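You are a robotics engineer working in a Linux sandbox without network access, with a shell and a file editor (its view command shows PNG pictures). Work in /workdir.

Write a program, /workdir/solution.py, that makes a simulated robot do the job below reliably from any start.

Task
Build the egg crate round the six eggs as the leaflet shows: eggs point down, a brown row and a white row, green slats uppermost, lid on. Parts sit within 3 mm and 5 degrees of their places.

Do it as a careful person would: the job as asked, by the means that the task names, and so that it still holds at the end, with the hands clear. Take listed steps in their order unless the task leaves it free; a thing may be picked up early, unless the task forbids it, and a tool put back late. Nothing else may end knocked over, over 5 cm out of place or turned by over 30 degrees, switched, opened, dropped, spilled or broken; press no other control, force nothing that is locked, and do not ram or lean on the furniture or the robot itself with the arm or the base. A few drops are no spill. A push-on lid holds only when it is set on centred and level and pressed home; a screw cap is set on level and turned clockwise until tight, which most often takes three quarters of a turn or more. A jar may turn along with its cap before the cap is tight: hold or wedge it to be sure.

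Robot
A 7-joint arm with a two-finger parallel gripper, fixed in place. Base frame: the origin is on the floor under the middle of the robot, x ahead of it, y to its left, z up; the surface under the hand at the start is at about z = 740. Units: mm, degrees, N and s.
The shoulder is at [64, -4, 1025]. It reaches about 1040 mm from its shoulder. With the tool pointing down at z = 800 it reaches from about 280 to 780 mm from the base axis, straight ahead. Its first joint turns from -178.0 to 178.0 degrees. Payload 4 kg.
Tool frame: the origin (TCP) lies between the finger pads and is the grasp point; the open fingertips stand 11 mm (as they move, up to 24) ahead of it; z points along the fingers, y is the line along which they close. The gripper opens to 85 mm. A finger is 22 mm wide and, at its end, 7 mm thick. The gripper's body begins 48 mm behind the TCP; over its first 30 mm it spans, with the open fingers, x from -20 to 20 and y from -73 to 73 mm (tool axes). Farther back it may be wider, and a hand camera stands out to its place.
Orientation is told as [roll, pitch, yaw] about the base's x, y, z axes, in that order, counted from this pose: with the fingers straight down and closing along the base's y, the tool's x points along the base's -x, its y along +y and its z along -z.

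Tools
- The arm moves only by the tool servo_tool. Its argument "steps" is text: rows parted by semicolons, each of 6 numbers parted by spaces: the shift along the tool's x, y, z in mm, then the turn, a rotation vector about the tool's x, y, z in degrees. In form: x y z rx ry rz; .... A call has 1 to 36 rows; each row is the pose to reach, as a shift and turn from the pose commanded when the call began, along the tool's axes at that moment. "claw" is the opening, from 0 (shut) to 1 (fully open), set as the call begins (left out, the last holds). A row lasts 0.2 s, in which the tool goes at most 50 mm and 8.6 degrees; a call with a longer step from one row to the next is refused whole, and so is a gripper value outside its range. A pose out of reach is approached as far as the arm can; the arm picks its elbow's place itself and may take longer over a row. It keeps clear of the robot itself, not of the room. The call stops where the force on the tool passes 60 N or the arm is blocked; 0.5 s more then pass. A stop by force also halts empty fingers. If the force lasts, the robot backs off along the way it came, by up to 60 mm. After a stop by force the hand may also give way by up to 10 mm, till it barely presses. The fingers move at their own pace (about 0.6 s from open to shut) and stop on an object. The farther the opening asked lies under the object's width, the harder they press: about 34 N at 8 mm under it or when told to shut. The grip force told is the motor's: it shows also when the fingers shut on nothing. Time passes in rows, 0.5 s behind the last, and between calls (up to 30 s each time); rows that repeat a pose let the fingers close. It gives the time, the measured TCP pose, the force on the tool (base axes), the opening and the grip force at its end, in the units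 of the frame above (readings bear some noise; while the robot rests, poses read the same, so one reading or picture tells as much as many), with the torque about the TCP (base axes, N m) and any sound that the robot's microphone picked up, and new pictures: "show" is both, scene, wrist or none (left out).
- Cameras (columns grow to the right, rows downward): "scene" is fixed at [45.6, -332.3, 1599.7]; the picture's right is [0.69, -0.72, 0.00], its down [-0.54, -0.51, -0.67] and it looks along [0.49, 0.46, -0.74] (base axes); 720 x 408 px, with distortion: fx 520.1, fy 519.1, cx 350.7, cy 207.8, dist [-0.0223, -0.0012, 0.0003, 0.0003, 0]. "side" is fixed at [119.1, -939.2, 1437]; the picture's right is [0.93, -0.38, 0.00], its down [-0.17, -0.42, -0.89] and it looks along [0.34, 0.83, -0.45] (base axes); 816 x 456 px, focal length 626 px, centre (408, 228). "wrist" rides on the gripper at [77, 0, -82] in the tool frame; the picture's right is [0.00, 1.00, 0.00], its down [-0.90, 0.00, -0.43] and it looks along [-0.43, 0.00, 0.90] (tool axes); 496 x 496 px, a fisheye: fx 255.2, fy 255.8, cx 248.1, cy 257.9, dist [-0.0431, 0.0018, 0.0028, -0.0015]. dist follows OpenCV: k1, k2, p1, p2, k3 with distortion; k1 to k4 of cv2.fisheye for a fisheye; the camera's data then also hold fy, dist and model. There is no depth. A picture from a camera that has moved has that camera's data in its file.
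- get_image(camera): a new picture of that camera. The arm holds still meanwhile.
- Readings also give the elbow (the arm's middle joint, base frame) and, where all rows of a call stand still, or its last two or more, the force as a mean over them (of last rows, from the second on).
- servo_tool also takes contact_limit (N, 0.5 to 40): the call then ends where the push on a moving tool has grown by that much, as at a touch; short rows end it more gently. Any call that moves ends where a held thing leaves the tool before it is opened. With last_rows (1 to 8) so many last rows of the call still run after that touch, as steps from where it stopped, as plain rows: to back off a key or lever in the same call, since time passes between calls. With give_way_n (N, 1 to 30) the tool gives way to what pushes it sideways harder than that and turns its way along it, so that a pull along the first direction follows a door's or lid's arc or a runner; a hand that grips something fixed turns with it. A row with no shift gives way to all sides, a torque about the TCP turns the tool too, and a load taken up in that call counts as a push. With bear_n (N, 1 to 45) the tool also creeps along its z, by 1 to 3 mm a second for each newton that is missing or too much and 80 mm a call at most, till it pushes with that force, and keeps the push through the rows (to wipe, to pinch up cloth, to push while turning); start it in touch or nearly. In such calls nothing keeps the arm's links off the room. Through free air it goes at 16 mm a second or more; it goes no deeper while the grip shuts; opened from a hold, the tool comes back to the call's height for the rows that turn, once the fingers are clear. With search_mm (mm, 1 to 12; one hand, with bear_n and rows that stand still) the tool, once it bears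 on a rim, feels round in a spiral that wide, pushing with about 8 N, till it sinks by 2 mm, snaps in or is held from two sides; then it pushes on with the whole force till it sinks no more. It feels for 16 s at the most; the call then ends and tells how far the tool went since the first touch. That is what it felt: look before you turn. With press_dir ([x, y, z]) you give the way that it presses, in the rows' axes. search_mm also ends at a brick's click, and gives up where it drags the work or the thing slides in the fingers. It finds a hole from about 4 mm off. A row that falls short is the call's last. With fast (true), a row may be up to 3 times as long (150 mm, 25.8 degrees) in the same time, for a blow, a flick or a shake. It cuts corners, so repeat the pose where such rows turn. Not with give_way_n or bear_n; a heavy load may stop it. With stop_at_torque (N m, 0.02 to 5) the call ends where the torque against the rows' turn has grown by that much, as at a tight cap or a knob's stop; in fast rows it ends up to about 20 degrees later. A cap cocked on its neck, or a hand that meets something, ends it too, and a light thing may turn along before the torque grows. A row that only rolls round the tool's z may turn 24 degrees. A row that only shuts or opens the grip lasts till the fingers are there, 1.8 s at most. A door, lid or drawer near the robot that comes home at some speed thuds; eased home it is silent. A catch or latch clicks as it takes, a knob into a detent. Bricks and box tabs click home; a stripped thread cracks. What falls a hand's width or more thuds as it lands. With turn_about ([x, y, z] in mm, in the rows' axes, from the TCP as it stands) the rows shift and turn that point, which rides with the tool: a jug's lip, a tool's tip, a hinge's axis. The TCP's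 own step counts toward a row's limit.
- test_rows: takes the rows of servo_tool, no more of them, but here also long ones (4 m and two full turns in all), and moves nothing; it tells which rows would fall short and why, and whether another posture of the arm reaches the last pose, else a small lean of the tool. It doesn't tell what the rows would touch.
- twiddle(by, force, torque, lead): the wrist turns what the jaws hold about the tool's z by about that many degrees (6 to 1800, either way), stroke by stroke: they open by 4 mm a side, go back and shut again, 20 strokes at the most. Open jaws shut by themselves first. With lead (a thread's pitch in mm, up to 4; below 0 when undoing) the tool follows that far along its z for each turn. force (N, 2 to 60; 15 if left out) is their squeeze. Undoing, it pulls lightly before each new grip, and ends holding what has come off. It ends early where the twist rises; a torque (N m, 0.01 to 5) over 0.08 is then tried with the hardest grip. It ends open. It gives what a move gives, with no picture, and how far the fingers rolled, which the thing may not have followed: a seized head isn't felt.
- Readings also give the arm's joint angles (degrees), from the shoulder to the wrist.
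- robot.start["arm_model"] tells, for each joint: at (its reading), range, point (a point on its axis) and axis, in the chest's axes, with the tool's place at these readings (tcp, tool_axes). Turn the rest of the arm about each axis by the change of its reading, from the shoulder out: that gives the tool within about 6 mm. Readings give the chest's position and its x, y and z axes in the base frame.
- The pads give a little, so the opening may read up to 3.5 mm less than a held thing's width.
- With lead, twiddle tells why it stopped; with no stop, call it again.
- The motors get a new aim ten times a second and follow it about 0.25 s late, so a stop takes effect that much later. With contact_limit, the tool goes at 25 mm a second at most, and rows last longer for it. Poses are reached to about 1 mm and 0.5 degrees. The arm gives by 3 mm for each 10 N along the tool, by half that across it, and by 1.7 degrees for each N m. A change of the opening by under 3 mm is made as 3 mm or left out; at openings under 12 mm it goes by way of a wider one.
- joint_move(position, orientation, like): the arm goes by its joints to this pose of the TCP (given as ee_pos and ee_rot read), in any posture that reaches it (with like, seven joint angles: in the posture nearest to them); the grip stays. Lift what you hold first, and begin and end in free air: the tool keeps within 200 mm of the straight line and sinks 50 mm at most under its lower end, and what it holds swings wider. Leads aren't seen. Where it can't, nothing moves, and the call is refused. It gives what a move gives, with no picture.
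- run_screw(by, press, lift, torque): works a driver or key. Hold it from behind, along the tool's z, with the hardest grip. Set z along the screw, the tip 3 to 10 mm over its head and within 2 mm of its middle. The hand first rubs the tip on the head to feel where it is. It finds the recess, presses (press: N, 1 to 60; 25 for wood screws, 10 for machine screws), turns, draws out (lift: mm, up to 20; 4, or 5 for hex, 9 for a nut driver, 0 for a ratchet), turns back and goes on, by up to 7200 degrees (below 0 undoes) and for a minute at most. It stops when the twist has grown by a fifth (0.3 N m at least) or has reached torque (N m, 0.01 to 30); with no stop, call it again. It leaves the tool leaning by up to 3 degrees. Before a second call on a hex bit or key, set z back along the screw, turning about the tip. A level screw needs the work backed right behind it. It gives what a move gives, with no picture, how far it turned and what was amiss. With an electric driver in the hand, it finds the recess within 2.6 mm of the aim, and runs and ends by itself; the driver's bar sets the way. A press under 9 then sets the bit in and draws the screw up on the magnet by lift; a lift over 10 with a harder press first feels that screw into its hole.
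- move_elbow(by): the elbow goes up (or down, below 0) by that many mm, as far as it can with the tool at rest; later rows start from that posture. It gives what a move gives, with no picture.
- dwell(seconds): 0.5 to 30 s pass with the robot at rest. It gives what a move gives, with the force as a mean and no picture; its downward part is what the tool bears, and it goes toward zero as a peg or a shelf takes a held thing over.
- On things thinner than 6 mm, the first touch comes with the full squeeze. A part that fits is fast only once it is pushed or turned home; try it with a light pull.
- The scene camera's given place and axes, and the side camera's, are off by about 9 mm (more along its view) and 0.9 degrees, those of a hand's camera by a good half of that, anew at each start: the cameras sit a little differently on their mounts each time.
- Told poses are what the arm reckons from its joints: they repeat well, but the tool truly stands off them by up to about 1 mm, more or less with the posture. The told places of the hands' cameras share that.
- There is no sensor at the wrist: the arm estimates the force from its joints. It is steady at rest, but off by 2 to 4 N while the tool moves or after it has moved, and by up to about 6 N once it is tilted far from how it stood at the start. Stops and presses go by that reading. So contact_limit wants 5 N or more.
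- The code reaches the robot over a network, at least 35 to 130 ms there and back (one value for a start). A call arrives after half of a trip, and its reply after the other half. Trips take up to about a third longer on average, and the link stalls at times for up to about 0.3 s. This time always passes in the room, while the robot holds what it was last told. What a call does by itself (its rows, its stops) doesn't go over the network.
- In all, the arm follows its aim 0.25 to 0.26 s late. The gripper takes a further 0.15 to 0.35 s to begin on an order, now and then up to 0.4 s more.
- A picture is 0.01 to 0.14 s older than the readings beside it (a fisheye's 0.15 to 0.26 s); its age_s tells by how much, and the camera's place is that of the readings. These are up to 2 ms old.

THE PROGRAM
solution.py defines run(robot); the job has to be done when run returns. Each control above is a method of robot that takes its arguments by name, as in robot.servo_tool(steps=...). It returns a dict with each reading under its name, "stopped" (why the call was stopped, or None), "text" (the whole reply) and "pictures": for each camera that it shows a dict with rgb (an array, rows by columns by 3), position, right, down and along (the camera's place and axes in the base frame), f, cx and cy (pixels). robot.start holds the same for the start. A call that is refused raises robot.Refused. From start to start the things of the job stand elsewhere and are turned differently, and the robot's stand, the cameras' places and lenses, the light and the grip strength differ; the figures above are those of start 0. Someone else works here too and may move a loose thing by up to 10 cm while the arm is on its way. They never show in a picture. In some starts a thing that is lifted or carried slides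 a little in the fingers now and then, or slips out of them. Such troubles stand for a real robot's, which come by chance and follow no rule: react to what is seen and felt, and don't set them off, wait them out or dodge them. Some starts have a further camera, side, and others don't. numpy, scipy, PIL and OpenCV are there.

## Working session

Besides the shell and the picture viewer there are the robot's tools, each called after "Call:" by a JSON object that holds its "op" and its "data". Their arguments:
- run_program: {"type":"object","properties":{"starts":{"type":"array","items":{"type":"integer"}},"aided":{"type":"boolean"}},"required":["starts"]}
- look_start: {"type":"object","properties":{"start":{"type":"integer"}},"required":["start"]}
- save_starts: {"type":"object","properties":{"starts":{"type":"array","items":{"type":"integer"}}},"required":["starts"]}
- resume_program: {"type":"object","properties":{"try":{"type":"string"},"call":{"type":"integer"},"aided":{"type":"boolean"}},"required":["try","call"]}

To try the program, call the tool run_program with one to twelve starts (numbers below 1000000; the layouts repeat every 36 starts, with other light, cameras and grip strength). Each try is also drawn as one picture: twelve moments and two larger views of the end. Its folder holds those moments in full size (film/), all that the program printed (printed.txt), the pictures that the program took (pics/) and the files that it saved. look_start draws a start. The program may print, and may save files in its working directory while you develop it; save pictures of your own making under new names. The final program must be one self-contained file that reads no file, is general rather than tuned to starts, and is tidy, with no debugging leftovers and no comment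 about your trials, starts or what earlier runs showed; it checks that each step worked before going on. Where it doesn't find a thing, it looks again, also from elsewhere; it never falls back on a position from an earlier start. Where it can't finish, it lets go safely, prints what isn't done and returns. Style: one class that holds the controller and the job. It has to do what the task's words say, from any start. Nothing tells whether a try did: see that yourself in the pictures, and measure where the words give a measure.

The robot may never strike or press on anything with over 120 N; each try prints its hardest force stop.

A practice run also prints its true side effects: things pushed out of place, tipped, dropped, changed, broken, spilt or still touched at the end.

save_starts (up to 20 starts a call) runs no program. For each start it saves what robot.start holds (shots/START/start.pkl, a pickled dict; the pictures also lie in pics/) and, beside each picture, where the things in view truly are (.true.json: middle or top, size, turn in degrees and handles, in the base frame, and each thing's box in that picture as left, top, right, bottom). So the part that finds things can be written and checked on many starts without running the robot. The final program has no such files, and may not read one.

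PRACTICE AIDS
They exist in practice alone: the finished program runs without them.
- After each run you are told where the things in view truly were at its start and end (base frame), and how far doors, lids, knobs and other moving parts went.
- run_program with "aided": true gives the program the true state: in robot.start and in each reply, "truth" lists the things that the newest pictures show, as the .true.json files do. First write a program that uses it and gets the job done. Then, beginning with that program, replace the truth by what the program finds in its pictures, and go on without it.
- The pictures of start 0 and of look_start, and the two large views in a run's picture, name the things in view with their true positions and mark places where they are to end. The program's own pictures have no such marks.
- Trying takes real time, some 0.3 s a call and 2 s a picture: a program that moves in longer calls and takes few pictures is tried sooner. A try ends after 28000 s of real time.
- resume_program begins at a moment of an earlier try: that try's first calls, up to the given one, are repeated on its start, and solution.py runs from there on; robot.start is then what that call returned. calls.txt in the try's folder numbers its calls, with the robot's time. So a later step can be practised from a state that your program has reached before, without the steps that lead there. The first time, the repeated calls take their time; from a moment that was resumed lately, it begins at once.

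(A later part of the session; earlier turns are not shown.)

```bash
cd /workdir && wc -l src/*.py && cat build.sh && cat src/a_core.py
```

```text
  428 src/a_core.py
  211 src/b_models.py
  828 src/c_job.py
  304 src/c_lost.py
   76 src/d_end.py
   56 src/z_dev.py
 1903 total
cd /workdir; cat src/a_core.py src/b_models.py src/c_job.py src/c_lost.py src/d_end.py src/z_dev.py $1 > solution.py; python3 -m pyflakes solution.py 2>/dev/null; python3 -c "import ast;ast.parse(open('solution.py').read())"
"""Builds the egg crate: dividers, eggs, plain slats, green slats, lid.

Everything is found with the hand camera, by fitting the edges of box models
to its pictures. Lengths are in mm, angles in degrees, poses are 4 x 4 matrices.
"""
from contextlib import suppress
from functools import lru_cache
from itertools import chain, product
from types import SimpleNamespace as Record

import cv2
import numpy as np
from numpy.linalg import inv
from scipy.optimize import least_squares
from scipy.spatial.transform import Rotation

# ---------------------------------------------------------------- poses


def shift(x=0.0, y=0.0, z=0.0):
    pose = np.eye(4)
    pose[:3, 3] = x, y, z
    return pose


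def turn(x=0.0, y=0.0, z=0.0):
    """The pose of a rotation vector."""
    pose = np.eye(4)
    pose[:3, :3] = cv2.Rodrigues(np.radians([float(x), float(y), float(z)]))[0]
    return pose


def step_pose(six):
    return shift(*six[:3]) @ turn(*six[3:])


def step_between(a, b):
    """The shift and rotation vector, in a's axes, that lead from a to b."""
    d = inv(a) @ b
    return np.r_[d[:3, 3], Rotation.from_matrix(d[:3, :3]).as_rotvec(degrees=True)]


def rows_between(a, b, length, angle):
    """Poses that lead from a to b in equal steps of this length and angle at most."""
    step = step_between(a, b)
    count = int(np.ceil(max(norm(step[:3]) / length, norm(step[3:]) / angle, 1)))
    return [a @ step_pose(step * i / count) for i in range(1, count + 1)]


def carry(pose, points):
    return np.asarray(points, float) @ pose[:3, :3].T + pose[:3, 3]


def heading(pose):
    return np.degrees(np.arctan2(pose[1, 0], pose[0, 0]))


def tilt(pose):
    return np.degrees(np.arccos(np.clip(pose[2, 2], -1, 1)))


def wrap(angle, period=360.0):
    return (angle + period / 2) % period - period / 2


def norm(vectors):
    return np.linalg.norm(vectors, axis=-1)


def apart(points, distance, count):
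    """The first few of the points that lie this far from each other."""
    chosen = []
    while len(points) and len(chosen) < count:
        chosen.append(points[0])
        points = points[norm(points - points[0]) > distance]
    return chosen


# ---------------------------------------------------------------- models

# How the top of a box looks against what lies beside it. BLANK has no edges;
# SHELL differs in hue above all, FAINT in hue or in brightness.
BLANK, ANY, LIGHT, DARK, GREEN, SHELL, FAINT = range(7)


def mirrored(rows, axes=(0, 1)):
    """Boxes (x0, x1, y0, y1, z0, z1, tone) together with their mirror images."""
    rows = [list(row) for row in rows]
    for axis in axes:
        i = 2 * axis
        rows += [r[:i] + [-r[i + 1], -r[i]] + r[i + 2:] for r in rows if r[i] != -r[i + 1]]
    return rows


def make_model(rows, rings=(), spacing=4.0):
    """Points on the outer edges of a set of boxes and on rings (x, y, z, radius, tone).

    Each point has its tangent, the level direction away from the face that it
    bounds (out) and that face's tone. A ring bounds a hole, or with a negative
    radius a disc.
    """
    rows = np.array(rows, float).reshape(-1, 7)
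    low, high = rows[:, 0:6:2], rows[:, 1:6:2]
    axes = np.eye(3)
    found = []
    for lo, hi, tone in zip(low, high, rows[:, 6]):
        for a, s, t in product(range(3), (-1, 1), (-1, 1)):
            b, c = ((1, 2), (0, 2), (0, 1))[a]
            length = hi[a] - lo[a]
            if tone == BLANK or length < 3:
                continue
            n = max(2, round(length / spacing))
            p = np.tile(lo, (n, 1))
            p[:, a] += length * (np.arange(n) + 0.5) / n
            p[:, b], p[:, c] = (lo, hi)[s > 0][b], (lo, hi)[t > 0][c]
            for i, j in ((1, 1), (1, -1), (-1, 1)):
                probe = (p + 0.2 * (i * s * axes[b] + j * t * axes[c]))[:, None]
                p = p[~((probe > low - 0.01) & (probe < high + 0.01)).all(2).any(1)]
            top = c == 2 and t > 0
            found += [np.r_[q, axes[a], s * axes[b], t * axes[c], tone if top else ANY, top] for q in p]
    for x, y, z, radius, tone in rings:
        n = max(10, round(2 * np.pi * abs(radius) / spacing))
        for angle in 2 * np.pi * np.arange(n) / n:
            r = np.array([np.cos(angle), np.sin(angle), 0])
            found.append(np.r_[[x, y, z] + radius * r, -r[1], r[0], 0, -r, axes[2], tone, True])
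    found = np.array(found).reshape(-1, 14)
    return Record(low=low, high=high, points=found[:, 0:3], tangent=found[:, 3:6], out=found[:, 6:9],
                  up=found[:, 9:12], tone=found[:, 12].astype(int), top=found[:, 13] > 0)


def some_edges(model, keep):
    return Record(**{k: v if k in ('low', 'high') else v[keep] for k, v in vars(model).items()})


def toned(model, tone):
    """The model with this tone on all edges but those of eggs."""
    return Record(**{**vars(model), 'tone': np.where(model.tone == SHELL, SHELL, tone)})


def joined(members):
    """One model made of several (model, pose), which are turned by right angles only."""
    moved = []
    for model, pose in members:
        corners = carry(pose, model.low), carry(pose, model.high)
        axes = {name: getattr(model, name) @ pose[:3, :3].T for name in ('tangent', 'out', 'up')}
        moved.append({**vars(model), **axes, 'points': carry(pose, model.points),
                      'low': np.minimum(*corners), 'high': np.maximum(*corners)})
    return Record(**{name: np.concatenate([m[name] for m in moved]) for name in moved[0]})


def tipped(model, pose, tone):
    """The edges of a model at this pose that bound it as seen from above."""
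    out, up = model.out @ pose[:3, :3].T, model.up @ pose[:3, :3].T
    out, up = (np.where(out[:, 2:] > up[:, 2:], a, b) for a, b in ((up, out), (out, up)))
    points = carry(pose, model.points)
    points[:, 2] = 3 * np.round(points[:, 2] / 3)
    return Record(points=points, out=out, top=(up[:, 2] > 0.3) & (out[:, 2] < 0.3), tone=np.full(len(out), tone))


def bulk(model):
    """The box round a model."""
    return Record(low=model.low.min(0, keepdims=True), high=model.high.max(0, keepdims=True))


def corners(model):
    return np.concatenate([np.where(upper, model.high, model.low) for upper in product((False, True), repeat=3)])


def meet(first, second, pose):
    """Whether two models run into each other, with the second at this pose in the first."""
    for model, other, placed in (first, second, pose), (second, first, inv(pose)):
        points = carry(placed, np.r_[other.points, corners(other)])
        points = points[((points > model.low.min(0)) & (points < model.high.max(0))).all(1)][:, None]
        if ((points > model.low) & (points < model.high)).all(2).any():
            return True
    return False


def hidden(points, eye, solids):
    """Which points are hidden from the eye by the solids, given as (model, pose)."""
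    out = np.zeros(len(points), bool)
    for model, pose in solids:
        back = inv(pose)
        start = carry(back, points)[:, None]
        ray = carry(back, eye) - start + 1e-9
        a, b = (model.low - start) / ray, (model.high - start) / ray
        enter, leave = np.minimum(a, b).max(2), np.maximum(a, b).min(2)
        out |= ((enter < leave) & (leave > 0) & (enter < 1)).any(1)
    return out


# ---------------------------------------------------------------- pictures


def project(view, points):
    """Pixels of points given in the fisheye camera's axes."""
    r = np.hypot(points[..., 0], points[..., 1]) + 1e-9
    t = np.arctan2(r, points[..., 2])
    k, s = view.dist, t * t
    bent = t * (1 + s * (k[0] + s * (k[1] + s * (k[2] + s * k[3]))))
    return points[..., :2] * (bent / r)[..., None] * view.focal + view.centre


def table_points(view, camera, height, every):
    """Where the rays through every so many pixels meet the table."""
    pixels = np.moveaxis(np.indices(view.mask.shape)[::-1, ::every, ::every], 0, -1) + (every - 1) / 2
    flat = cv2.fisheye.undistortPoints((pixels - view.centre) / view.focal, np.eye(3), view.dist)
    rays = np.dstack([flat, np.ones(flat.shape[:2])]) @ camera[:3, :3].T
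    return camera[:3, 3] + rays * (height - camera[2, 3]) / np.minimum(rays[..., 2:], -0.01)


def sample(image, pixels):
    return cv2.remap(image, pixels.astype(np.float32), None, cv2.INTER_LINEAR)


def in_lens(view, pixels, margin):
    size = np.array(view.mask.shape[::-1])
    return norm(pixels - size / 2) < size.min() / 2 - margin


def in_picture(view, pixels, margin=6):
    """Which pixels lie in the lens's circle and are not masked."""
    column, row = (np.clip(pixels[..., i] + 0.5, 0, n - 1).astype(int) for i, n in enumerate(view.mask.shape[::-1]))
    return in_lens(view, pixels, margin) & (view.mask[row, column] > 0)


def contrast(change, mean, tone):
    """The strength of an edge, from the colour change toward a face of this tone and the mean colour."""
    level = mean.mean(-1) + 15
    light = change.mean(-1) / level
    share = change / (mean + 15)
    green = share[..., 1] - share[..., 0]
    either = np.sqrt(light ** 2 + green ** 2)
    if tone == GREEN:
        return np.maximum(1.5 * green, 0.3 * either * (light > 0))
    if tone in (SHELL, FAINT):
        hue = np.sqrt((0.5 * light) ** 2 + (3 * green) ** 2 + (share[..., 2] - share[..., 1]) ** 2)
        return hue if tone == SHELL else np.maximum(hue, either)
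    return either if tone == ANY else either * ((light > 0) == (tone == LIGHT))


def edge_tracks(view, model, in_camera, solids, reach):
    """For the model's visible edge points, the edge strength along a short track across the edge."""
    points = carry(in_camera, model.points)
    pixels = project(view, points)
    along = project(view, carry(in_camera, model.points + 0.1 * model.tangent)) - pixels
    scale = norm(along)
    along /= scale[:, None] + 1e-9
    across = along[:, ::-1] * [1, -1]
    outward = project(view, carry(in_camera, model.points + 0.1 * model.out)) - pixels
    across *= np.where((across * outward).sum(1) > 0, -1, 1)[:, None]
    lifted = carry(in_camera, model.points + 0.15 * (model.out + model.up))
    keep = in_picture(view, pixels, reach + 3) & (scale > 0.03 * view.focal[0] / norm(points))
    keep[keep] = ~hidden(lifted[keep], np.zeros(3), [(model, in_camera)] + solids)
    index = np.flatnonzero(keep)
    offsets = np.arange(-reach - 1, reach + 1.1, 0.5)
    strength = np.zeros((len(index), len(offsets) - 2))
    if len(index):
        track = pixels[index, None] + offsets[:, None] * across[index, None]
        colour = sum(sample(view.image, track + s * along[index, None]) for s in (-1, 0, 1)) / 3
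        change, mean = colour[:, 2:] - colour[:, :-2], (colour[:, 2:] + colour[:, :-2]) / 2
        mean = (mean + mean.mean(1, keepdims=True)) / 2
        for tone in set(model.tone[index]):
            rows = model.tone[index] == tone
            strength[rows] = contrast(change[rows], mean[rows], tone)
    return Record(view=view, index=index, points=model.points[index], pixels=pixels[index],
                  across=across[index], offsets=offsets[1:-1], strength=strength)


def best_edges(tracks, spread):
    """For each track the offset of the likeliest edge, and how much it is to be trusted."""
    s = tracks.strength
    mid, left, right = s[:, 1:-1], s[:, :-2], s[:, 2:]
    offsets = tracks.offsets[1:-1]
    peak = (mid >= left) & (mid > right)
    merit = peak * np.tanh(mid / 0.25) * np.exp(-0.5 * (offsets / spread) ** 2)
    rows, best = np.arange(len(s)), merit.argmax(1)
    a, b, c = left[rows, best], mid[rows, best], right[rows, best]
    offset = offsets[best] + 0.25 * (a - c) / np.minimum(a - 2 * b + c, -1e-9) * peak[rows, best]
    return offset, np.clip((b - 0.025) / 0.08, 0, 1) * peak[rows, best]


def fit(scene, looseness, spreads=(3, 2, 1.5, 1, 1)):
    """Fits numbers so that model edges lie on picture edges.

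    scene(numbers) lists (view, model, pose in the camera, solids in the camera);
    looseness says how far each number may be expected to lie from zero. Returns
    the numbers, the share of the visible edge points that found an edge, and
    their count.
    """
    looseness = np.array(looseness, float)
    numbers = np.zeros(len(looseness))
    for spread in spreads:
        tracks = [edge_tracks(*entry, reach=int(2 * spread + 1)) for entry in scene(numbers)]
        edges = [best_edges(t, spread) for t in tracks]
        target, trust = (np.concatenate(column) for column in zip(*edges))

        def offsets(x):
            return np.concatenate([((project(t.view, carry(entry[2], t.points)) - t.pixels) * t.across).sum(1)
                                   for t, entry in zip(tracks, scene(x))])

        slope = np.array([offsets(numbers + 0.01 * e) / 0.01 for e in np.eye(len(numbers))]).T
        change = np.zeros(len(numbers))
        for scale in (1.0, 0.6, 0.4, 0.4):
            weight = trust / (1 + ((target - slope @ change) / (scale * spread)) ** 2) ** 2
            normal = (slope.T * weight) @ slope + np.diag(looseness ** -2)
            change = np.linalg.solve(normal, (slope.T * weight) @ target - numbers / looseness ** 2)
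        numbers = numbers + change
    hits = trust * (np.abs(target - slope @ change) < 0.8)
    return Record(numbers=numbers, share=hits.sum() / max(len(hits), 1), count=len(hits))


def end_offset(views, part, in_camera):
    """How much farther along its length a held part lies than its pose says, by the end under the camera."""
    half, side, top = part.model.high.max(0)
    offsets = np.arange(-14, 14.05, 0.1)
    middle, run = np.linspace(1 - side, side - 1, 5), np.linspace(1, 4, 7)

    def edge(view, along, across, step):
        points = np.stack(np.broadcast_arrays(offsets[:, None] - half + along, across, top), -1)
        a, b = (sample(view.image, project(view, carry(in_camera, points + s * np.array(step)))) for s in (1, -1))
        return np.tanh(contrast(a - b, (a + b) / 2, FAINT) / 0.25).mean(1)

    # Across the top there is an edge at the end and at a slat's ear; the side edges go no farther than the end.
    marks = [(1, 0, middle, (0.6, 0, 0)), (0 if part.notched else 0.7, EAR, middle, (0.6, 0, 0))]
    marks += [(0.25 * way, way * run, y, (0, 0.8, 0)) for way in (1, -1) for y in (side, -side)]
    score = np.mean([sum(weight * edge(view, *mark) for weight, *mark in marks) for view in views], 0)
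    return offsets[(score - 0.004 * abs(offsets)).argmax()]


def search(shots, models, guess, span, swing, cell):
    """Slides and turns models over the table; returns the best score and pose of each.

    shots lists (view, camera pose, solids that hide the table in it). The
    pictures are laid flat at each height at which a model has top edges.
    """
    half = int(span / cell) + 1
    radius = max(norm(model.points[:, :2]).max() for model in models)
    margin = int(radius / cell) + 2
    line = np.arange(-half - margin, half + margin + 1) * cell
    grid = np.stack(np.meshgrid(guess[0, 3] + line, guess[1, 3] + line, [0.0], indexing='ij'), -1)[:, :, 0]
    layers, maps = {}, {}

    def layer(height):
        if height not in layers:
            layers[height] = []
            points = grid + [0, 0, guess[2, 3] + height]
            for view, camera, solids in shots:
                local = carry(inv(camera), points)
                pixels = project(view, local)
                flat = cv2.GaussianBlur(sample(view.image, pixels), (0, 0), 0.6)
                coarse = points[::4, ::4]
                free = ~hidden(coarse.reshape(-1, 3), camera[:3, 3], solids).reshape(coarse.shape[:2])
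                free = np.kron(free, np.ones((4, 4), bool))[:len(line), :len(line)]
                clear = cv2.erode((in_picture(view, pixels) & free).astype(np.uint8), None)
                weight = clear * (norm(local) / 300) ** -4
                layers[height].append((flat, np.gradient(flat, axis=(0, 1)), weight.astype(np.float32)))
        return layers[height]

    def evidence(height, sector, tone):
        if (height, sector, tone) not in maps:
            angle = sector * np.pi / 8
            total, weights = 0, 1e-6
            for flat, (dx, dy), weight in layer(height):
                change = -np.float32(np.cos(angle)) * dx - np.float32(np.sin(angle)) * dy
                sideways = np.float32(np.sin(angle)) * dx - np.float32(np.cos(angle)) * dy
                strength = contrast(change, flat, tone) - 0.7 * contrast(sideways, flat, FAINT if tone == FAINT else ANY)
                total = total + weight * np.tanh(np.maximum(strength, 0) / 0.12)
                weights = weights + weight
            mean = (total / weights).astype(np.float32)
            maps[height, sector, tone] = mean - cv2.blur(mean, (15, 15))
        return maps[height, sector, tone]

    def best_shift(model, yaw):
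        spin = turn(z=heading(guess) + yaw)
        cells = np.rint(carry(spin, model.points)[:, :2] / cell).astype(int) + margin
        out = carry(spin, model.out)
        sectors = np.rint(np.arctan2(out[:, 1], out[:, 0]) * 8 / np.pi).astype(int) % 16
        score = np.zeros((size, size), np.float32)
        for (i, j), height, sector, tone in zip(cells, model.points[:, 2], sectors, model.tone):
            score += evidence(height, sector, tone)[i:i + size, j:j + size]
        i, j = np.unravel_index(score.argmax(), score.shape)
        place = guess[:3, 3] + [(i - half) * cell, (j - half) * cell, 0]
        return Record(score=score[i, j] / len(cells), pose=shift(*place) @ spin)

    size = 2 * half + 1
    step = np.degrees(1.5 * cell / radius)
    yaws = step * np.arange(-(swing // step), swing // step + 1)
    most = 300 if len(models) == 1 else 60
    models = [some_edges(model, np.flatnonzero(model.top)[::max(1, model.top.sum() // most)]) for model in models]
    return [max((best_shift(model, yaw) for yaw in yaws), key=lambda found: found.score) for model in models]


def tint(colours):
    logs = np.log(colours + 10)
    return logs - logs.mean(-1, keepdims=True)


def egg_likeness(shots, points, colour):
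    """For points in space, how much the pictures show a blob of an egg's size and this colour there."""
    around = np.radians(np.arange(0, 360, 20))
    ring = np.stack([np.cos(around), np.sin(around)], -1)
    total, weights = 0, 1e-6
    for view, camera, solids in shots:
        local = carry(inv(camera), points)
        pixels, scale = project(view, local), view.focal[0] / norm(local)
        image = cv2.GaussianBlur(view.image, (0, 0), 1)
        inner, outer = (sample(image, pixels[:, None] + r * scale[:, None, None] * ring) for r in (15, 31))
        alike = np.exp(-(norm(tint(inner) - tint(colour)) / 0.2) ** 2)
        marks = alike * np.tanh(contrast(inner - outer, (inner + outer) / 2, SHELL) / 0.25)
        weight = in_lens(view, pixels, 20) * ~hidden(points, camera[:3, 3], solids) * scale ** 2
        total, weights = total + weight * (marks.mean(1) - marks.std(1) / 2), weights + weight
    return total / (weights + 0.1)


def greenness(shots, points):
    """For rows of points in space, how green they are in the picture that shows them least so."""
    least, count = np.inf, 0
    for view, camera, solids in shots:
        pixels = project(view, carry(inv(camera), points))
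        colour = sample(cv2.GaussianBlur(view.image, (0, 0), 2), pixels)
        covered = hidden(points.reshape(-1, 3), camera[:3, 3], solids).reshape(points.shape[:2])
        seen = in_lens(view, pixels, 6) & ~covered
        least = np.minimum(least, np.where(seen, (colour[..., 1] - colour[..., 0]) / (colour.mean(-1) + 15), np.inf))
        count = count + seen
    return np.where(count > 1, least, -1)
```

```bash
cd /workdir && cat src/c_lost.py src/d_end.py src/z_dev.py
```

```text
    # ------------------------------------------------------------ finding what has fallen

    def views_round(self, spot):
        """Three pictures of a spot. The hand stays over the table and in front of the leaflet."""
        over = shift(min(spot[0], 740), np.clip(spot[1], -170, 740), self.table)
        yaw = bearing(over)
        leans = sorted(range(0, 60, 5), key=lambda lean: abs(lean - 20 - (spot[0] - over[0, 3]) / 10))
        views = []
        for offset in (-95, -110, 250), (-5, 0, 250), (-95, 110, 250):
            poses = [self.viewpoint(carry(over @ turn(z=yaw), offset), 0, yaw - 180, lean) for lean in leans]
            self.travel(within_reach(min(poses, key=lambda pose: norm((within_reach(pose) - pose)[:3, 3]))))
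            views.append(self.look())
        return views

    def mask_known(self, thing, views):
        """Masks in the views the leaflet, the table's near edge and all edges that belong to other things."""
        others = self.others(thing)
        for view in views:
            camera = inv(view.tool @ self.mount)
            spots = table_points(view, inv(camera), self.table, 4)
            covered = hidden(spots.reshape(-1, 3), inv(camera)[:3, 3], [(LEAFLET, self.leaflet.pose)])
            free = ~covered.reshape(spots.shape[:2]) & (carry(inv(self.leaflet.pose), spots)[..., 1] > -TABLE_DEPTH)
            view.mask = cv2.resize(cv2.erode(free.astype(np.uint8), None), view.mask.shape[::-1])
            solids = [(model, camera @ pose) for model, pose in others]
            tracks = [edge_tracks(view, egg_outline(inv(pose)[:3, 3]) if model is EGG else model, pose,
                                  [solid for solid in solids if solid[1] is not pose], 1) for model, pose in solids]
            for pixel in np.concatenate([track.pixels for track in tracks]):
                cv2.circle(view.mask, np.rint(pixel).astype(int).tolist(), 2, 0, -1)
        return views

    def egg_guesses(self, egg, shots, spot, span):
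        line = np.linspace(-span, span, 101)
        points = np.array(list(product(spot[0] + line, spot[1] + line, self.table + np.array([22, 38, 56]))))
        likeness = egg_likeness(shots, points, egg.colour)
        for other in self.eggs:
            likeness[(other is not egg) & (norm(points - carry(self.where(other), [0, 0, EGG_WAIST])) < 36)] = 0
        dbg('  blob', points[likeness.argmax()], likeness.max())
        return [shift(*point) @ shift(z=-EGG_MIDDLE) for point in apart(points[np.argsort(-likeness)], 45, 4)]

    def lid_guesses(self, shots, spot, span):
        """The lid is told by its handle, which is the thickest green thing outside the frame."""
        line = np.linspace(-span - 40, span + 40, 81)
        points = np.array(list(product(spot[0] + line, spot[1] + line, self.table + np.arange(10, 140, 6))))
        green = greenness(shots, points.reshape(len(line), -1, 3)).ravel() > GREEN_ENOUGH
        inside = (abs(carry(inv(self.frame.pose), points)) < [102, 74, PEG_TOP]).all(1)
        points = points[green & ~inside]
        crowd = norm(points[:, None] - points) < 50
        guesses = []
        for middle in apart(points[np.argsort(-crowd.sum(1))], 70, 3):
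            handle = points[norm(points - middle) < 75]
            x, y, z = np.linalg.svd(handle - handle.mean(0), full_matrices=False)[2][0]
            pose = shift(*handle.mean(0)) @ turn(z=np.degrees(np.arctan2(y, x))) @ turn(y=-np.degrees(np.arcsin(z)))
            guesses += [pose @ turn(x=roll) @ shift(z=-18) for roll in range(-50, 51, 10)]
        dbg('  handle', len(points), [g[:3, 3] for g in guesses[5::11]])
        return guesses

    def part_guesses(self, part, shots, spot, span):
        signed, near = GREEN if GREEN in part.model.tone else LIGHT, span < 200
        sweeps = [(signed, (0,), 2), (signed, (50, -50, 90), 3), (FAINT, (0, 90), 3)]
        heights, pitches = (range(2, 100, 6), (0, 7, -7, 15, -15, 23, -23)) if near else (range(2, 40, 6), (0,))
        ranked = []
        for tone, rolls, cell in sweeps if near else sweeps[1:]:
            attitudes = [shift(z=z) @ turn(y=pitch) @ turn(x=roll) @ shift(z=-part.pivot)
                         for z, pitch, roll in product(heights, pitches, rolls)]
            attitudes = [pose for pose in attitudes if carry(pose, part.model.points)[:, 2].min() > -4]
            models = [tipped(part.model, pose, tone) for pose in attitudes]
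            found = search(shots, models, shift(*spot[:2], self.table), span, 90, cell)
            dbg('  sweep', sorted([round(float(f.score), 2) for f in found])[::-1][:20:3])
            ranked.append([found[i].pose @ attitudes[i] for i in np.argsort([-f.score for f in found])[:6]])
        return list(chain(*zip(*ranked)))

    def guesses(self, thing, views, spot, span):
        """Poses round a spot, likeliest first, at which the views show something like the thing."""
        shots = [(view, view.tool @ self.mount, [(view.hand, view.tool)]) for view in views]
        if thing is self.lid:
            return self.lid_guesses(shots, spot, span)
        return (self.egg_guesses if thing.model is EGG else self.part_guesses)(thing, shots, spot, span)

    def fit_fallen(self, thing, views, guesses):
        """The best fit, free in all directions, from these guesses, each also turned over."""
        def best(poses, count, spreads=WIDE, looseness=FALLEN_EGG if thing.model is EGG else FALLEN):
            fits = [self.measure(thing, views, looseness, pose, spreads, tone) for pose in poses for tone in tones]
            return sorted(fits, key=lambda found: -found.share * found.count / (found.count + 100))[:count]

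        tones = (SHELL,) if thing.model is EGG else (ANY, FAINT)
        if thing.model is EGG:
            turns = [turn(z=yaw) @ turn(y=tilt) for tilt in (45, 100) for yaw in range(0, 360, 60)] + [turn(), turn(y=180)]
        else:
            turns = [shift(z=edge) @ turn(x=roll) @ shift(z=-edge)
                     for edge, roll in [(0, 0), *product((-14, 0, 14), (25, -25) if thing is not self.lid else ())]]
        fits = best(guesses, 3)
        fits = best([turned(thing, found.pose, rotation) for found in fits for rotation in turns], 4)
        for count in (2, 1):
            fits = best([found.pose for found in fits], count, NARROW)
        found = fits[0]
        if thing.model is EGG or thing is self.lid:
            return found
        slid = best([found.pose @ shift(x) for x in range(-42, 43, 3)], 2, (1.5,), FIXED)
        found = best([other.pose for other in slid + [found]], 1, NARROW)[0]
        middle = carry(found.pose, [0, 0, thing.pivot])
        if abs(found.pose[2, 1]) > 0.96 and abs(found.pose[2, 0]) < 0.05 and middle[2] < self.table + 7:
            flat = self.level(shift(*middle) @ turn(z=heading(found.pose)), thing.width / 2) @ turn(x=90)
            found = best([flat @ shift(z=-thing.pivot)], 1, NARROW, FLAT)[0]
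        ways_up = [found.pose, turned(thing, found.pose, turn(x=180))]
        dbg('  ways up', [(round(float(f.share), 3), f.pose[:3, 2]) for f in best(ways_up, 2, (1,), FIXED)])
        return best(ways_up if thing.notched else [max(ways_up, key=lambda pose: pose[2, 2])], 1, (1,), FIXED)[0]

    def search_round(self, thing, spot, likely):
        """Looks for a thing round a spot and at some likely poses. Returns its pose, or None."""
        views = self.mask_known(thing, self.views_round(spot))
        dbg_drop(self, thing, views)
        found = self.fit_fallen(thing, views, likely)
        for pose in [pose for pose in likely if tilt(pose) < 2]:
            upright = self.measure(thing, views, LEANING if thing.model is EGG else IN_SLOT, pose, tone=FAINT)
            if upright.count > 40 and upright.share > max(0.65, found.share - 0.06):
                dbg_found(self, thing, upright, views)
                return upright.pose
        if found.share < 0.65 or not any(matches(thing, found.pose, pose) for pose in likely):
            found = self.fit_fallen(thing, views, [found.pose] + self.guesses(thing, views, spot, 110))
        if found.share > 0.35 and norm(found.pose[:2, 3] - spot[:2]) > 80:
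            found = self.fit_fallen(thing, self.mask_known(thing, self.views_round(found.pose[:3, 3])), [found.pose])
        dbg_found(self, thing, found, views)
        return found.pose if found.share > 0.48 and found.count > 40 else None

    def search_everywhere(self, thing):
        for x in (476, 580, 390):
            guesses = self.guesses(thing, self.mask_known(thing, self.overview(x)), (620, 280), 560)
            for spot in apart(np.array(guesses)[:, :3, 3], 100, 3):
                pose = self.search_round(thing, spot, [min(guesses, key=lambda guess: norm(guess[:3, 3] - spot))])
                if pose is not None:
                    return pose
        raise RuntimeError('it is not to be seen')

    def refind(self, thing):
        """Finds a thing that may have fallen. It no longer counts as fallen if it stands as it should somewhere."""
        last = self.where(thing)
        stands = [(parent, pose) for parent, pose in ((self.frame, thing.place), thing.home) if parent]
        pose = self.search_round(thing, last[:3, 3], [last] + [parent.pose @ pose for parent, pose in stands])
        pose = self.search_everywhere(thing) if pose is None else pose
        thing.parent, thing.pose = None, pose
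        for parent, place in stands:
            if matches(thing, pose, parent.pose @ place):
                thing.parent, thing.fallen = parent, False
                thing.pose = inv(parent.pose) @ pose if thing.model is EGG else place
        if thing.fallen and thing.model is not EGG and matches(thing, pose, self.level(pose)):
            thing.pose = self.level(pose) @ turn(z=180 * (heading(pose) > 0))
            thing.fallen = thing is not self.lid and not self.easy_to_take(thing, thing.pose)
        dbg('FOUND at', thing.parent and thing.parent.name, thing.fallen)

    # ------------------------------------------------------------ setting right what has fallen

    def in_the_way(self, tool, opening, solids):
        """Whether the open hand would meet the table or a solid on its way to this pose."""
        hand = hand_model(round(opening))
        near = tool @ shift(z=-APPROACH)
        poses = [tool, tool @ shift(z=-APPROACH / 2)] + [shift(z=z) @ near for z in (0, 20, 45)]
        solids = [solid for solid in solids if norm(solid[1][:2, 3] - tool[:2, 3]) < 380]
        return (carry(tool, corners(hand))[:, 2].min() < self.table - 1.5
                or any(meet(hand, model, inv(pose) @ place) for pose in poses for model, place in solids))

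    def easy_to_take(self, part, pose):
        pick = pose @ grip_pose(part.along, part.top - 11, 15, part.width)
        return strain(pick) < 1.05 and not self.in_the_way(pick, 18, self.others(part))

    def rests(self, thing):
        """Where a thing can be set down: poses upright, on end and lying. Eggs go to their nests."""
        yaws = [turn(z=yaw) for yaw in range(0, 360, 30)]
        if thing.model is EGG:
            upright = [self.tray.pose @ thing.home[1] @ yaw for yaw in yaws]
            return upright, [], [turned(thing, pose, turn(y=tilt)) for pose in upright for tilt in (90, -90)]
        taken = np.concatenate([carry(pose, model.points) for model, pose in self.others(thing)])
        spots = [shift(x, y, self.table) for x in (360, 400, 440) for y in range(-100, 560, 80)]
        room = [norm((taken - spot[:3, 3])[:, :2]).min() for spot in spots]
        spots = [spot for spot, r in zip(spots, room) if r > min(130, max(room) - 10)][-8:]
        upright = [spot @ yaw for spot in spots for yaw in yaws]

        def tipped_over(height, *rotations):
            return [shift(z=height) @ pose @ r @ shift(z=-thing.pivot) for pose in upright for r in rotations]

        def handy(pose):
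            across = pose @ turn(z=180 * (heading(pose) > 0))
            return abs(heading(across) + 90) < 35 and strain(across @ grip_pose(0, 15, 15, 6)) < 0.93

        return (list(filter(handy, upright)),
                tipped_over(thing.model.high[:, 0].max(), turn(y=90), turn(y=-90)), tipped_over(9, turn(x=90), turn(x=-90)))

    def ways(self, thing, pose, goals):
        """Grips and goals, easiest first, for bringing a thing from a pose to one of the goals."""
        others = self.others(thing)
        grips = egg_grips(pose) if thing.model is EGG else part_grips(thing)
        grips = [(strain(pose @ grip.tool), grip) for grip in grips]
        ways = [(max(first, strain(goal @ grip.tool)), grip, goal) for first, grip in grips if first < 1 for goal in goals]
        for _, grip, goal in sorted((way for way in ways if way[0] < 1), key=lambda way: way[0] + way[1].drawback):
            if grip.free is None:
                grip.free = (all(norm(step_between(tool, pose @ grip.tool)) > 12 for tool in self.failed)
                             and not self.in_the_way(pose @ grip.tool, grip.opening, others + [(thing.model, pose)]))
            if grip.free and not self.in_the_way(goal @ grip.tool, grip.opening, others):
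                yield grip, goal

    def plan(self, thing):
        """The next grip and goal on the way to standing a thing upright.

        A part that lies flat can be gripped by its edges only. It is stood on end,
        where its faces are free; that needs a grip that is known to be square.
        """
        pose = thing.pose
        upright, on_end, lying = self.rests(thing)
        square = abs(pose[2, 1]) > 0.9999

        @lru_cache(None)
        def leads_on(goal):
            return next(self.ways(thing, np.array(goal), upright), None)

        ways = chain(self.ways(thing, pose, upright),
                     (way for way in self.ways(thing, pose, lying if thing.model is EGG else on_end)
                      if (square or not way[0].by_edges) and leads_on(tuple(map(tuple, way[1])))),
                     self.ways(thing, pose, lying))
        return next(ways, None)

    def plan_nudge(self, part):
        """A pose for a fingertip on a part, and the shortest way to slide it to where it can be gripped.

        A part that leans is taken to come flat under the finger.
        """
        others = self.others(part)
        waist = part.model.points[abs(part.model.points[:, 0]) < 20]
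        top = shift(*carry(part.pose, [0, 0, part.pivot])[:2], carry(part.pose, waist)[:, 2].max())
        flat = turned(part, part.pose, turn(x=wrap(90 - np.degrees(np.arctan2(*part.pose[2, 1:3])), 180)))
        flat = shift(z=top[2, 3] - carry(flat, waist)[:, 2].max()) @ flat
        touches = [top @ turn(z=heading(flat) + yaw) @ grip_pose(-11 * (lean > 0), 11 * np.sin(np.radians(lean)), lean, 0)
                   for lean in range(0, 61, 15) for yaw in (0, 180, 90, 270)]
        touches = [touch for touch in touches if strain(touch) < 1 and not self.in_the_way(touch, 0, others)]
        upright, _, lying = self.rests(part)
        for distance, angle in product((10, 20, 35, 60, 100), (90, 270, 45, 135, 225, 315, 0, 180)):
            way = turn(z=heading(flat) + angle)[:3, 0] * distance
            path = [shift(*way * s) for s in np.linspace(1, 0, distance // 10, endpoint=False)]
            if any(meet(part.model, model, inv(shift(z=4) @ step @ flat) @ place) for step in path for model, place in others):
                continue
            touch = next((t for t in touches if strain(path[0] @ t) < 1 and not self.in_the_way(path[0] @ t, 0, others)), None)
            if touch is not None and next(self.ways(part, path[0] @ flat, upright + lying), None):
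                return touch, way * (1 + 4 / distance)
        raise RuntimeError('it cannot be gripped where it lies')

    def put_down(self, goal, opening):
        """Stands the held thing at the goal, eases off, lets it come to rest between the fingers and backs away."""
        put = goal @ inv(self.held.pose)
        self.swoop(shift(z=15) @ put)
        self.creep(shift(z=-3 if self.held.model is EGG else -9) @ put, row=1.5, contact_limit=10)
        dbg('set down', step_between(put, self.tool()), self.reply['ft_force'])
        self.move(shift(z=(self.tool() - put)[2, 3]) @ put)
        dbg('eased', step_between(put, self.tool()), self.reply['ft_force'])
        self.held.fallen = True
        self.release(self.held_width + 3.5)
        self.send([self.aim] * 4)
        self.grip(opening)
        self.move(within_reach(self.aim @ shift(z=-APPROACH)), pace=15)

    def nudge(self, thing):
        touch, way = self.plan_nudge(thing)
        dbg('NUDGE', way, 'tilt', np.degrees(np.arccos(-touch[2, 2])))
        self.swoop(shift(z=APPROACH) @ touch, claw=0)
        self.creep(shift(z=-4) @ touch, contact_limit=12)
        dbg('  pressed', step_between(touch, self.tool()), self.reply['ft_force'])
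        self.creep(shift(*way) @ self.aim, row=5)
        dbg('  dragged', step_between(self.aim, self.tool()), self.reply['ft_force'])
        thing.pose = shift(*way) @ thing.pose
        self.withdraw()

    def regrip(self, thing, grip, goal):
        dbg_plan(self, thing, grip, goal)
        self.failed.append(thing.pose @ grip.tool)
        self.swoop(thing.pose @ grip.tool @ shift(z=-APPROACH), claw=grip.opening / FULL_OPENING)
        found = self.measure(thing, [self.look()], AS_FOUND, tone=FAINT)
        if found.share < 0.3 and found.count > 15:
            raise RuntimeError('it is not where it lay')
        thing.pose = found.pose
        self.move(thing.pose @ grip.tool @ shift(z=-APPROACH / 2))
        self.seize(thing, thing.pose @ grip.tool, grip.width, 3)
        self.put_down(goal, grip.opening)
        self.failed.pop()

    def set_right(self, thing):
        """Grips a fallen part or egg anew until it stands upright, on the table or in its nest."""
        for _ in range(7):
            if thing.model is EGG:
                thing.pose = tilted_about_y(thing.pose)
            way = self.plan(thing)
            self.unwind()
            if way:
                self.regrip(thing, *way)
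            elif thing.model is EGG:
                raise RuntimeError('it cannot be gripped where it lies')
            else:
                self.nudge(thing)
            if thing.model is EGG or abs(thing.pose[2, 0]) < 0.9:
                self.unwind()
                self.grip(0)
                if not way:
                    self.locate(thing.home[0])
                self.refind(thing)
            if not thing.fallen:
                return
        raise RuntimeError('it does not stay upright')

    # ------------------------------------------------------------ the whole job

    def recover(self, thing):
        """After a step that went wrong: frees the hand, finds what the step needs and stands it upright."""
        if self.held:
            self.put_back()
        self.unwind()
        self.grip(0)
        if thing is not self.lid or self.frame.pose is None:
            self.locate(self.frame)
        source = thing.home[0] or thing
        if not source.fallen:
            self.locate(source)
        if thing.fallen:
            self.refind(thing)
        if thing.fallen and thing is not self.lid:
            self.set_right(thing)

    @staticmethod
    def insist(action, tries):
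        for _ in range(tries - 1):
            try:
                return action()
            except RuntimeError as trouble:
                dbg('TROUBLE again', trouble)
                print(f'Trying again, since {trouble}.')
        return action()

    def attempt(self, step, thing):
        """Brings a thing to its place, trying again when something goes wrong."""
        dbg('=====', thing.name, self.reply['time_s'])
        for _ in range(8):
            try:
                if thing.parent is not self.frame:
                    self.draw_frame_near()
                return step(thing)
            except RuntimeError as trouble:
                dbg('TROUBLE', thing.name, trouble, self.reply['time_s'], self.reply['ee_pos']); dbg_after(self, thing)
                print(f'The {thing.name}: {trouble}.')
                self.insist(lambda: self.recover(thing), 5)
        raise RuntimeError(f'the {thing.name} could not be set in')

    def build(self):
        self.insist(self.survey, 3)
        for step, things in (self.set_part, self.dividers), (self.set_egg, 2 * self.eggs), (self.set_part, self.slats):
            for thing in things:
                self.attempt(step, thing)
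        # A slight lean grows by itself, so the lid waits until a look at all eggs finds them still upright.
        for _ in range(6):
            if not any([self.attempt(self.set_egg, egg) for egg in self.eggs]):
                break
            self.reply = self.robot.dwell(seconds=30)
        self.attempt(self.set_lid, self.lid)

    def give_up(self, reason):
        """Puts down what is held, takes the hand away and tells what is not done."""
        missing = [t.name for t in self.dividers + self.eggs + self.slats + [self.lid] if not t.done]
        print(f'Stopped: {reason}. Not set in: {", ".join(missing)}.')
        dbg('FAILED', reason)
        try:
            if self.held:
                self.withdraw()
                self.put_back()
            self.withdraw(120)
        except RuntimeError as trouble:
            print(f'The hand could not be cleared: {trouble}.')


def run(robot):
    job = EggCrate(robot)
    try:
        job.build()
        print('The crate is built and its lid is on.')
    except RuntimeError as trouble:
        job.give_up(trouble)


import pickle as _pk, os as _os
np.set_printoptions(suppress=True, linewidth=200, precision=2)
_log = open('dbg.txt', 'w'); _n = [0, 0, 0]
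def dbg(*a, level=1):
    print(*[round(float(x), 2) if isinstance(x, (float, np.floating)) else x for x in a], file=_log, flush=True)
def dbg_call(job):
    _n[2] += 1
    r = job.reply
    if r['stopped']: dbg('STOPPED', r['stopped'], r['ee_pos'], r['ft_force'], r['grip_width'], 't', r['time_s'])
    for l in r['text'].split('\n'):
        if 'sound' in l or 'hear' in l or 'microphone' in l: dbg('SOUND', l, 't', r['time_s'])
def dbg_view(job, view, reply):
    _n[0] += 1; view.n = _n[0]; view.rgb = reply['pictures']['wrist']['rgb']
    tr = view.truth = reply.get('truth')
    if tr and job.held is not None:
        m = job.held.model; c = carry(job.where(job.held, view.tool), [0, 0, m.high[:, 2].max() / 2])
        t = min(tr, key=lambda t: norm(np.array(t.get('centre', [0, 0, 0])) - c))
        dbg('  TRUTH', t['name'], 'off', (np.array(t['centre']) - c) @ job.where(job.held, view.tool)[:3, :3], 'tilt', t.get('tilt'), 'w', job.reply['grip_width'], 't', job.reply['time_s'])
def dbg_fit(job, thing, shots, pose, r):
    if not _log: return
    dbg('  fit', _n[1] + 1, 'view', shots[0][0].n, thing.name, r.numbers, 'share %.2f/%d' % (r.share, r.count))
    if len(shots) > 1: return
    for view, model, camera, solids in shots:
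        _n[1] += 1
        v = Record(**{k: x for k, x in vars(view).items() if k not in ('image', 'rgb', 'mask')})
        if not _os.path.exists('view%04d.png' % view.n): cv2.imwrite('view%04d.png' % view.n, view.rgb[..., ::-1])
        _pk.dump((thing.name, v, model, camera @ pose, [(Record(low=m.low, high=m.high), p) for m, p in solids], job.mount), open('fit%04d.pkl' % _n[1], 'wb'))
def dbg_truth(job, view):
    out = []
    for t in view.truth or []:
        c = carry(inv(job.frame.pose), t['centre'])
        if abs(c[0]) < 100 and abs(c[1]) < 72 and 'frame' not in t['name']: out.append('%s %.1f %.1f %.1f t%s' % (t['name'], *c, t.get('tilt')))
    if out: dbg('   IN', '; '.join(out))
def dbg_state(job, name, **more):
    _pk.dump(({k: v for k, v in vars(job).items() if k not in ('robot', 'views', 'reply')}, more), open(name, 'wb'))
def dbg_after(job, thing):
    for cam in ('scene',):
        r = job.robot.get_image(camera=cam)
        for t in r.get('truth') or []:
            if t['name'].split()[-1] == thing.name.split()[-1]: dbg('   after', t['name'], t['centre'], t.get('yaw'), t.get('tilt'))
_drops = []
def dbg_drop(job, thing, views):
    _drops.append(0)
    vs = [Record(**{k: x for k, x in vars(v).items() if k != 'image'}) for v in views]
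    dbg_state(job, 'drop%d.pkl' % len(_drops), views=vs, index=[i for i, t in enumerate(job.things) if t is thing][0], truth=[t for v in views for t in v.truth or []])
def dbg_found(job, thing, found, views):
    c = carry(found.pose, [0, 0, 28.2 if thing.model is EGG else 16 if thing is job.lid else thing.pivot])
    tr = [t for v in views for t in v.truth or [] if thing.name.split()[-1] in t['name'] and 'frame' not in t['name']]
    t = min(tr, key=lambda t: norm(c - t['centre'])) if tr else dict(centre=c * 0, tilt=None)
    dbg('FOUND', thing.name, 'drop%d' % len(_drops), '%.2f/%d' % (found.share, found.count), c.round(), 'tilt %.0f pitch %.0f' % (np.degrees(np.arccos(np.clip(found.pose[2, 2], -1, 1))), np.degrees(np.arcsin(np.clip(found.pose[2, 0], -1, 1)))), '| err', (c - t['centre']).round(1), 'tilt', t['tilt'], 't', job.reply['time_s'])
def dbg_plan(job, thing, grip, goal):
    a, b = thing.pose @ grip.tool, goal @ grip.tool
    d = lambda p: '(yaw %.0f tilt %.0f cam %.1f strain %.2f)' % (tool_yaw(p), np.degrees(np.arccos(-p[2, 2])), p[2, 0], strain(p))
    dbg('PLAN', 'edges' if grip.by_edges else 'faces', 'w %.0f/%.0f' % (grip.width, grip.opening), d(a), '->', d(b), goal[:3, 3].round(), 'up', goal[2, :3].round(1), 't', job.reply['time_s'])
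```

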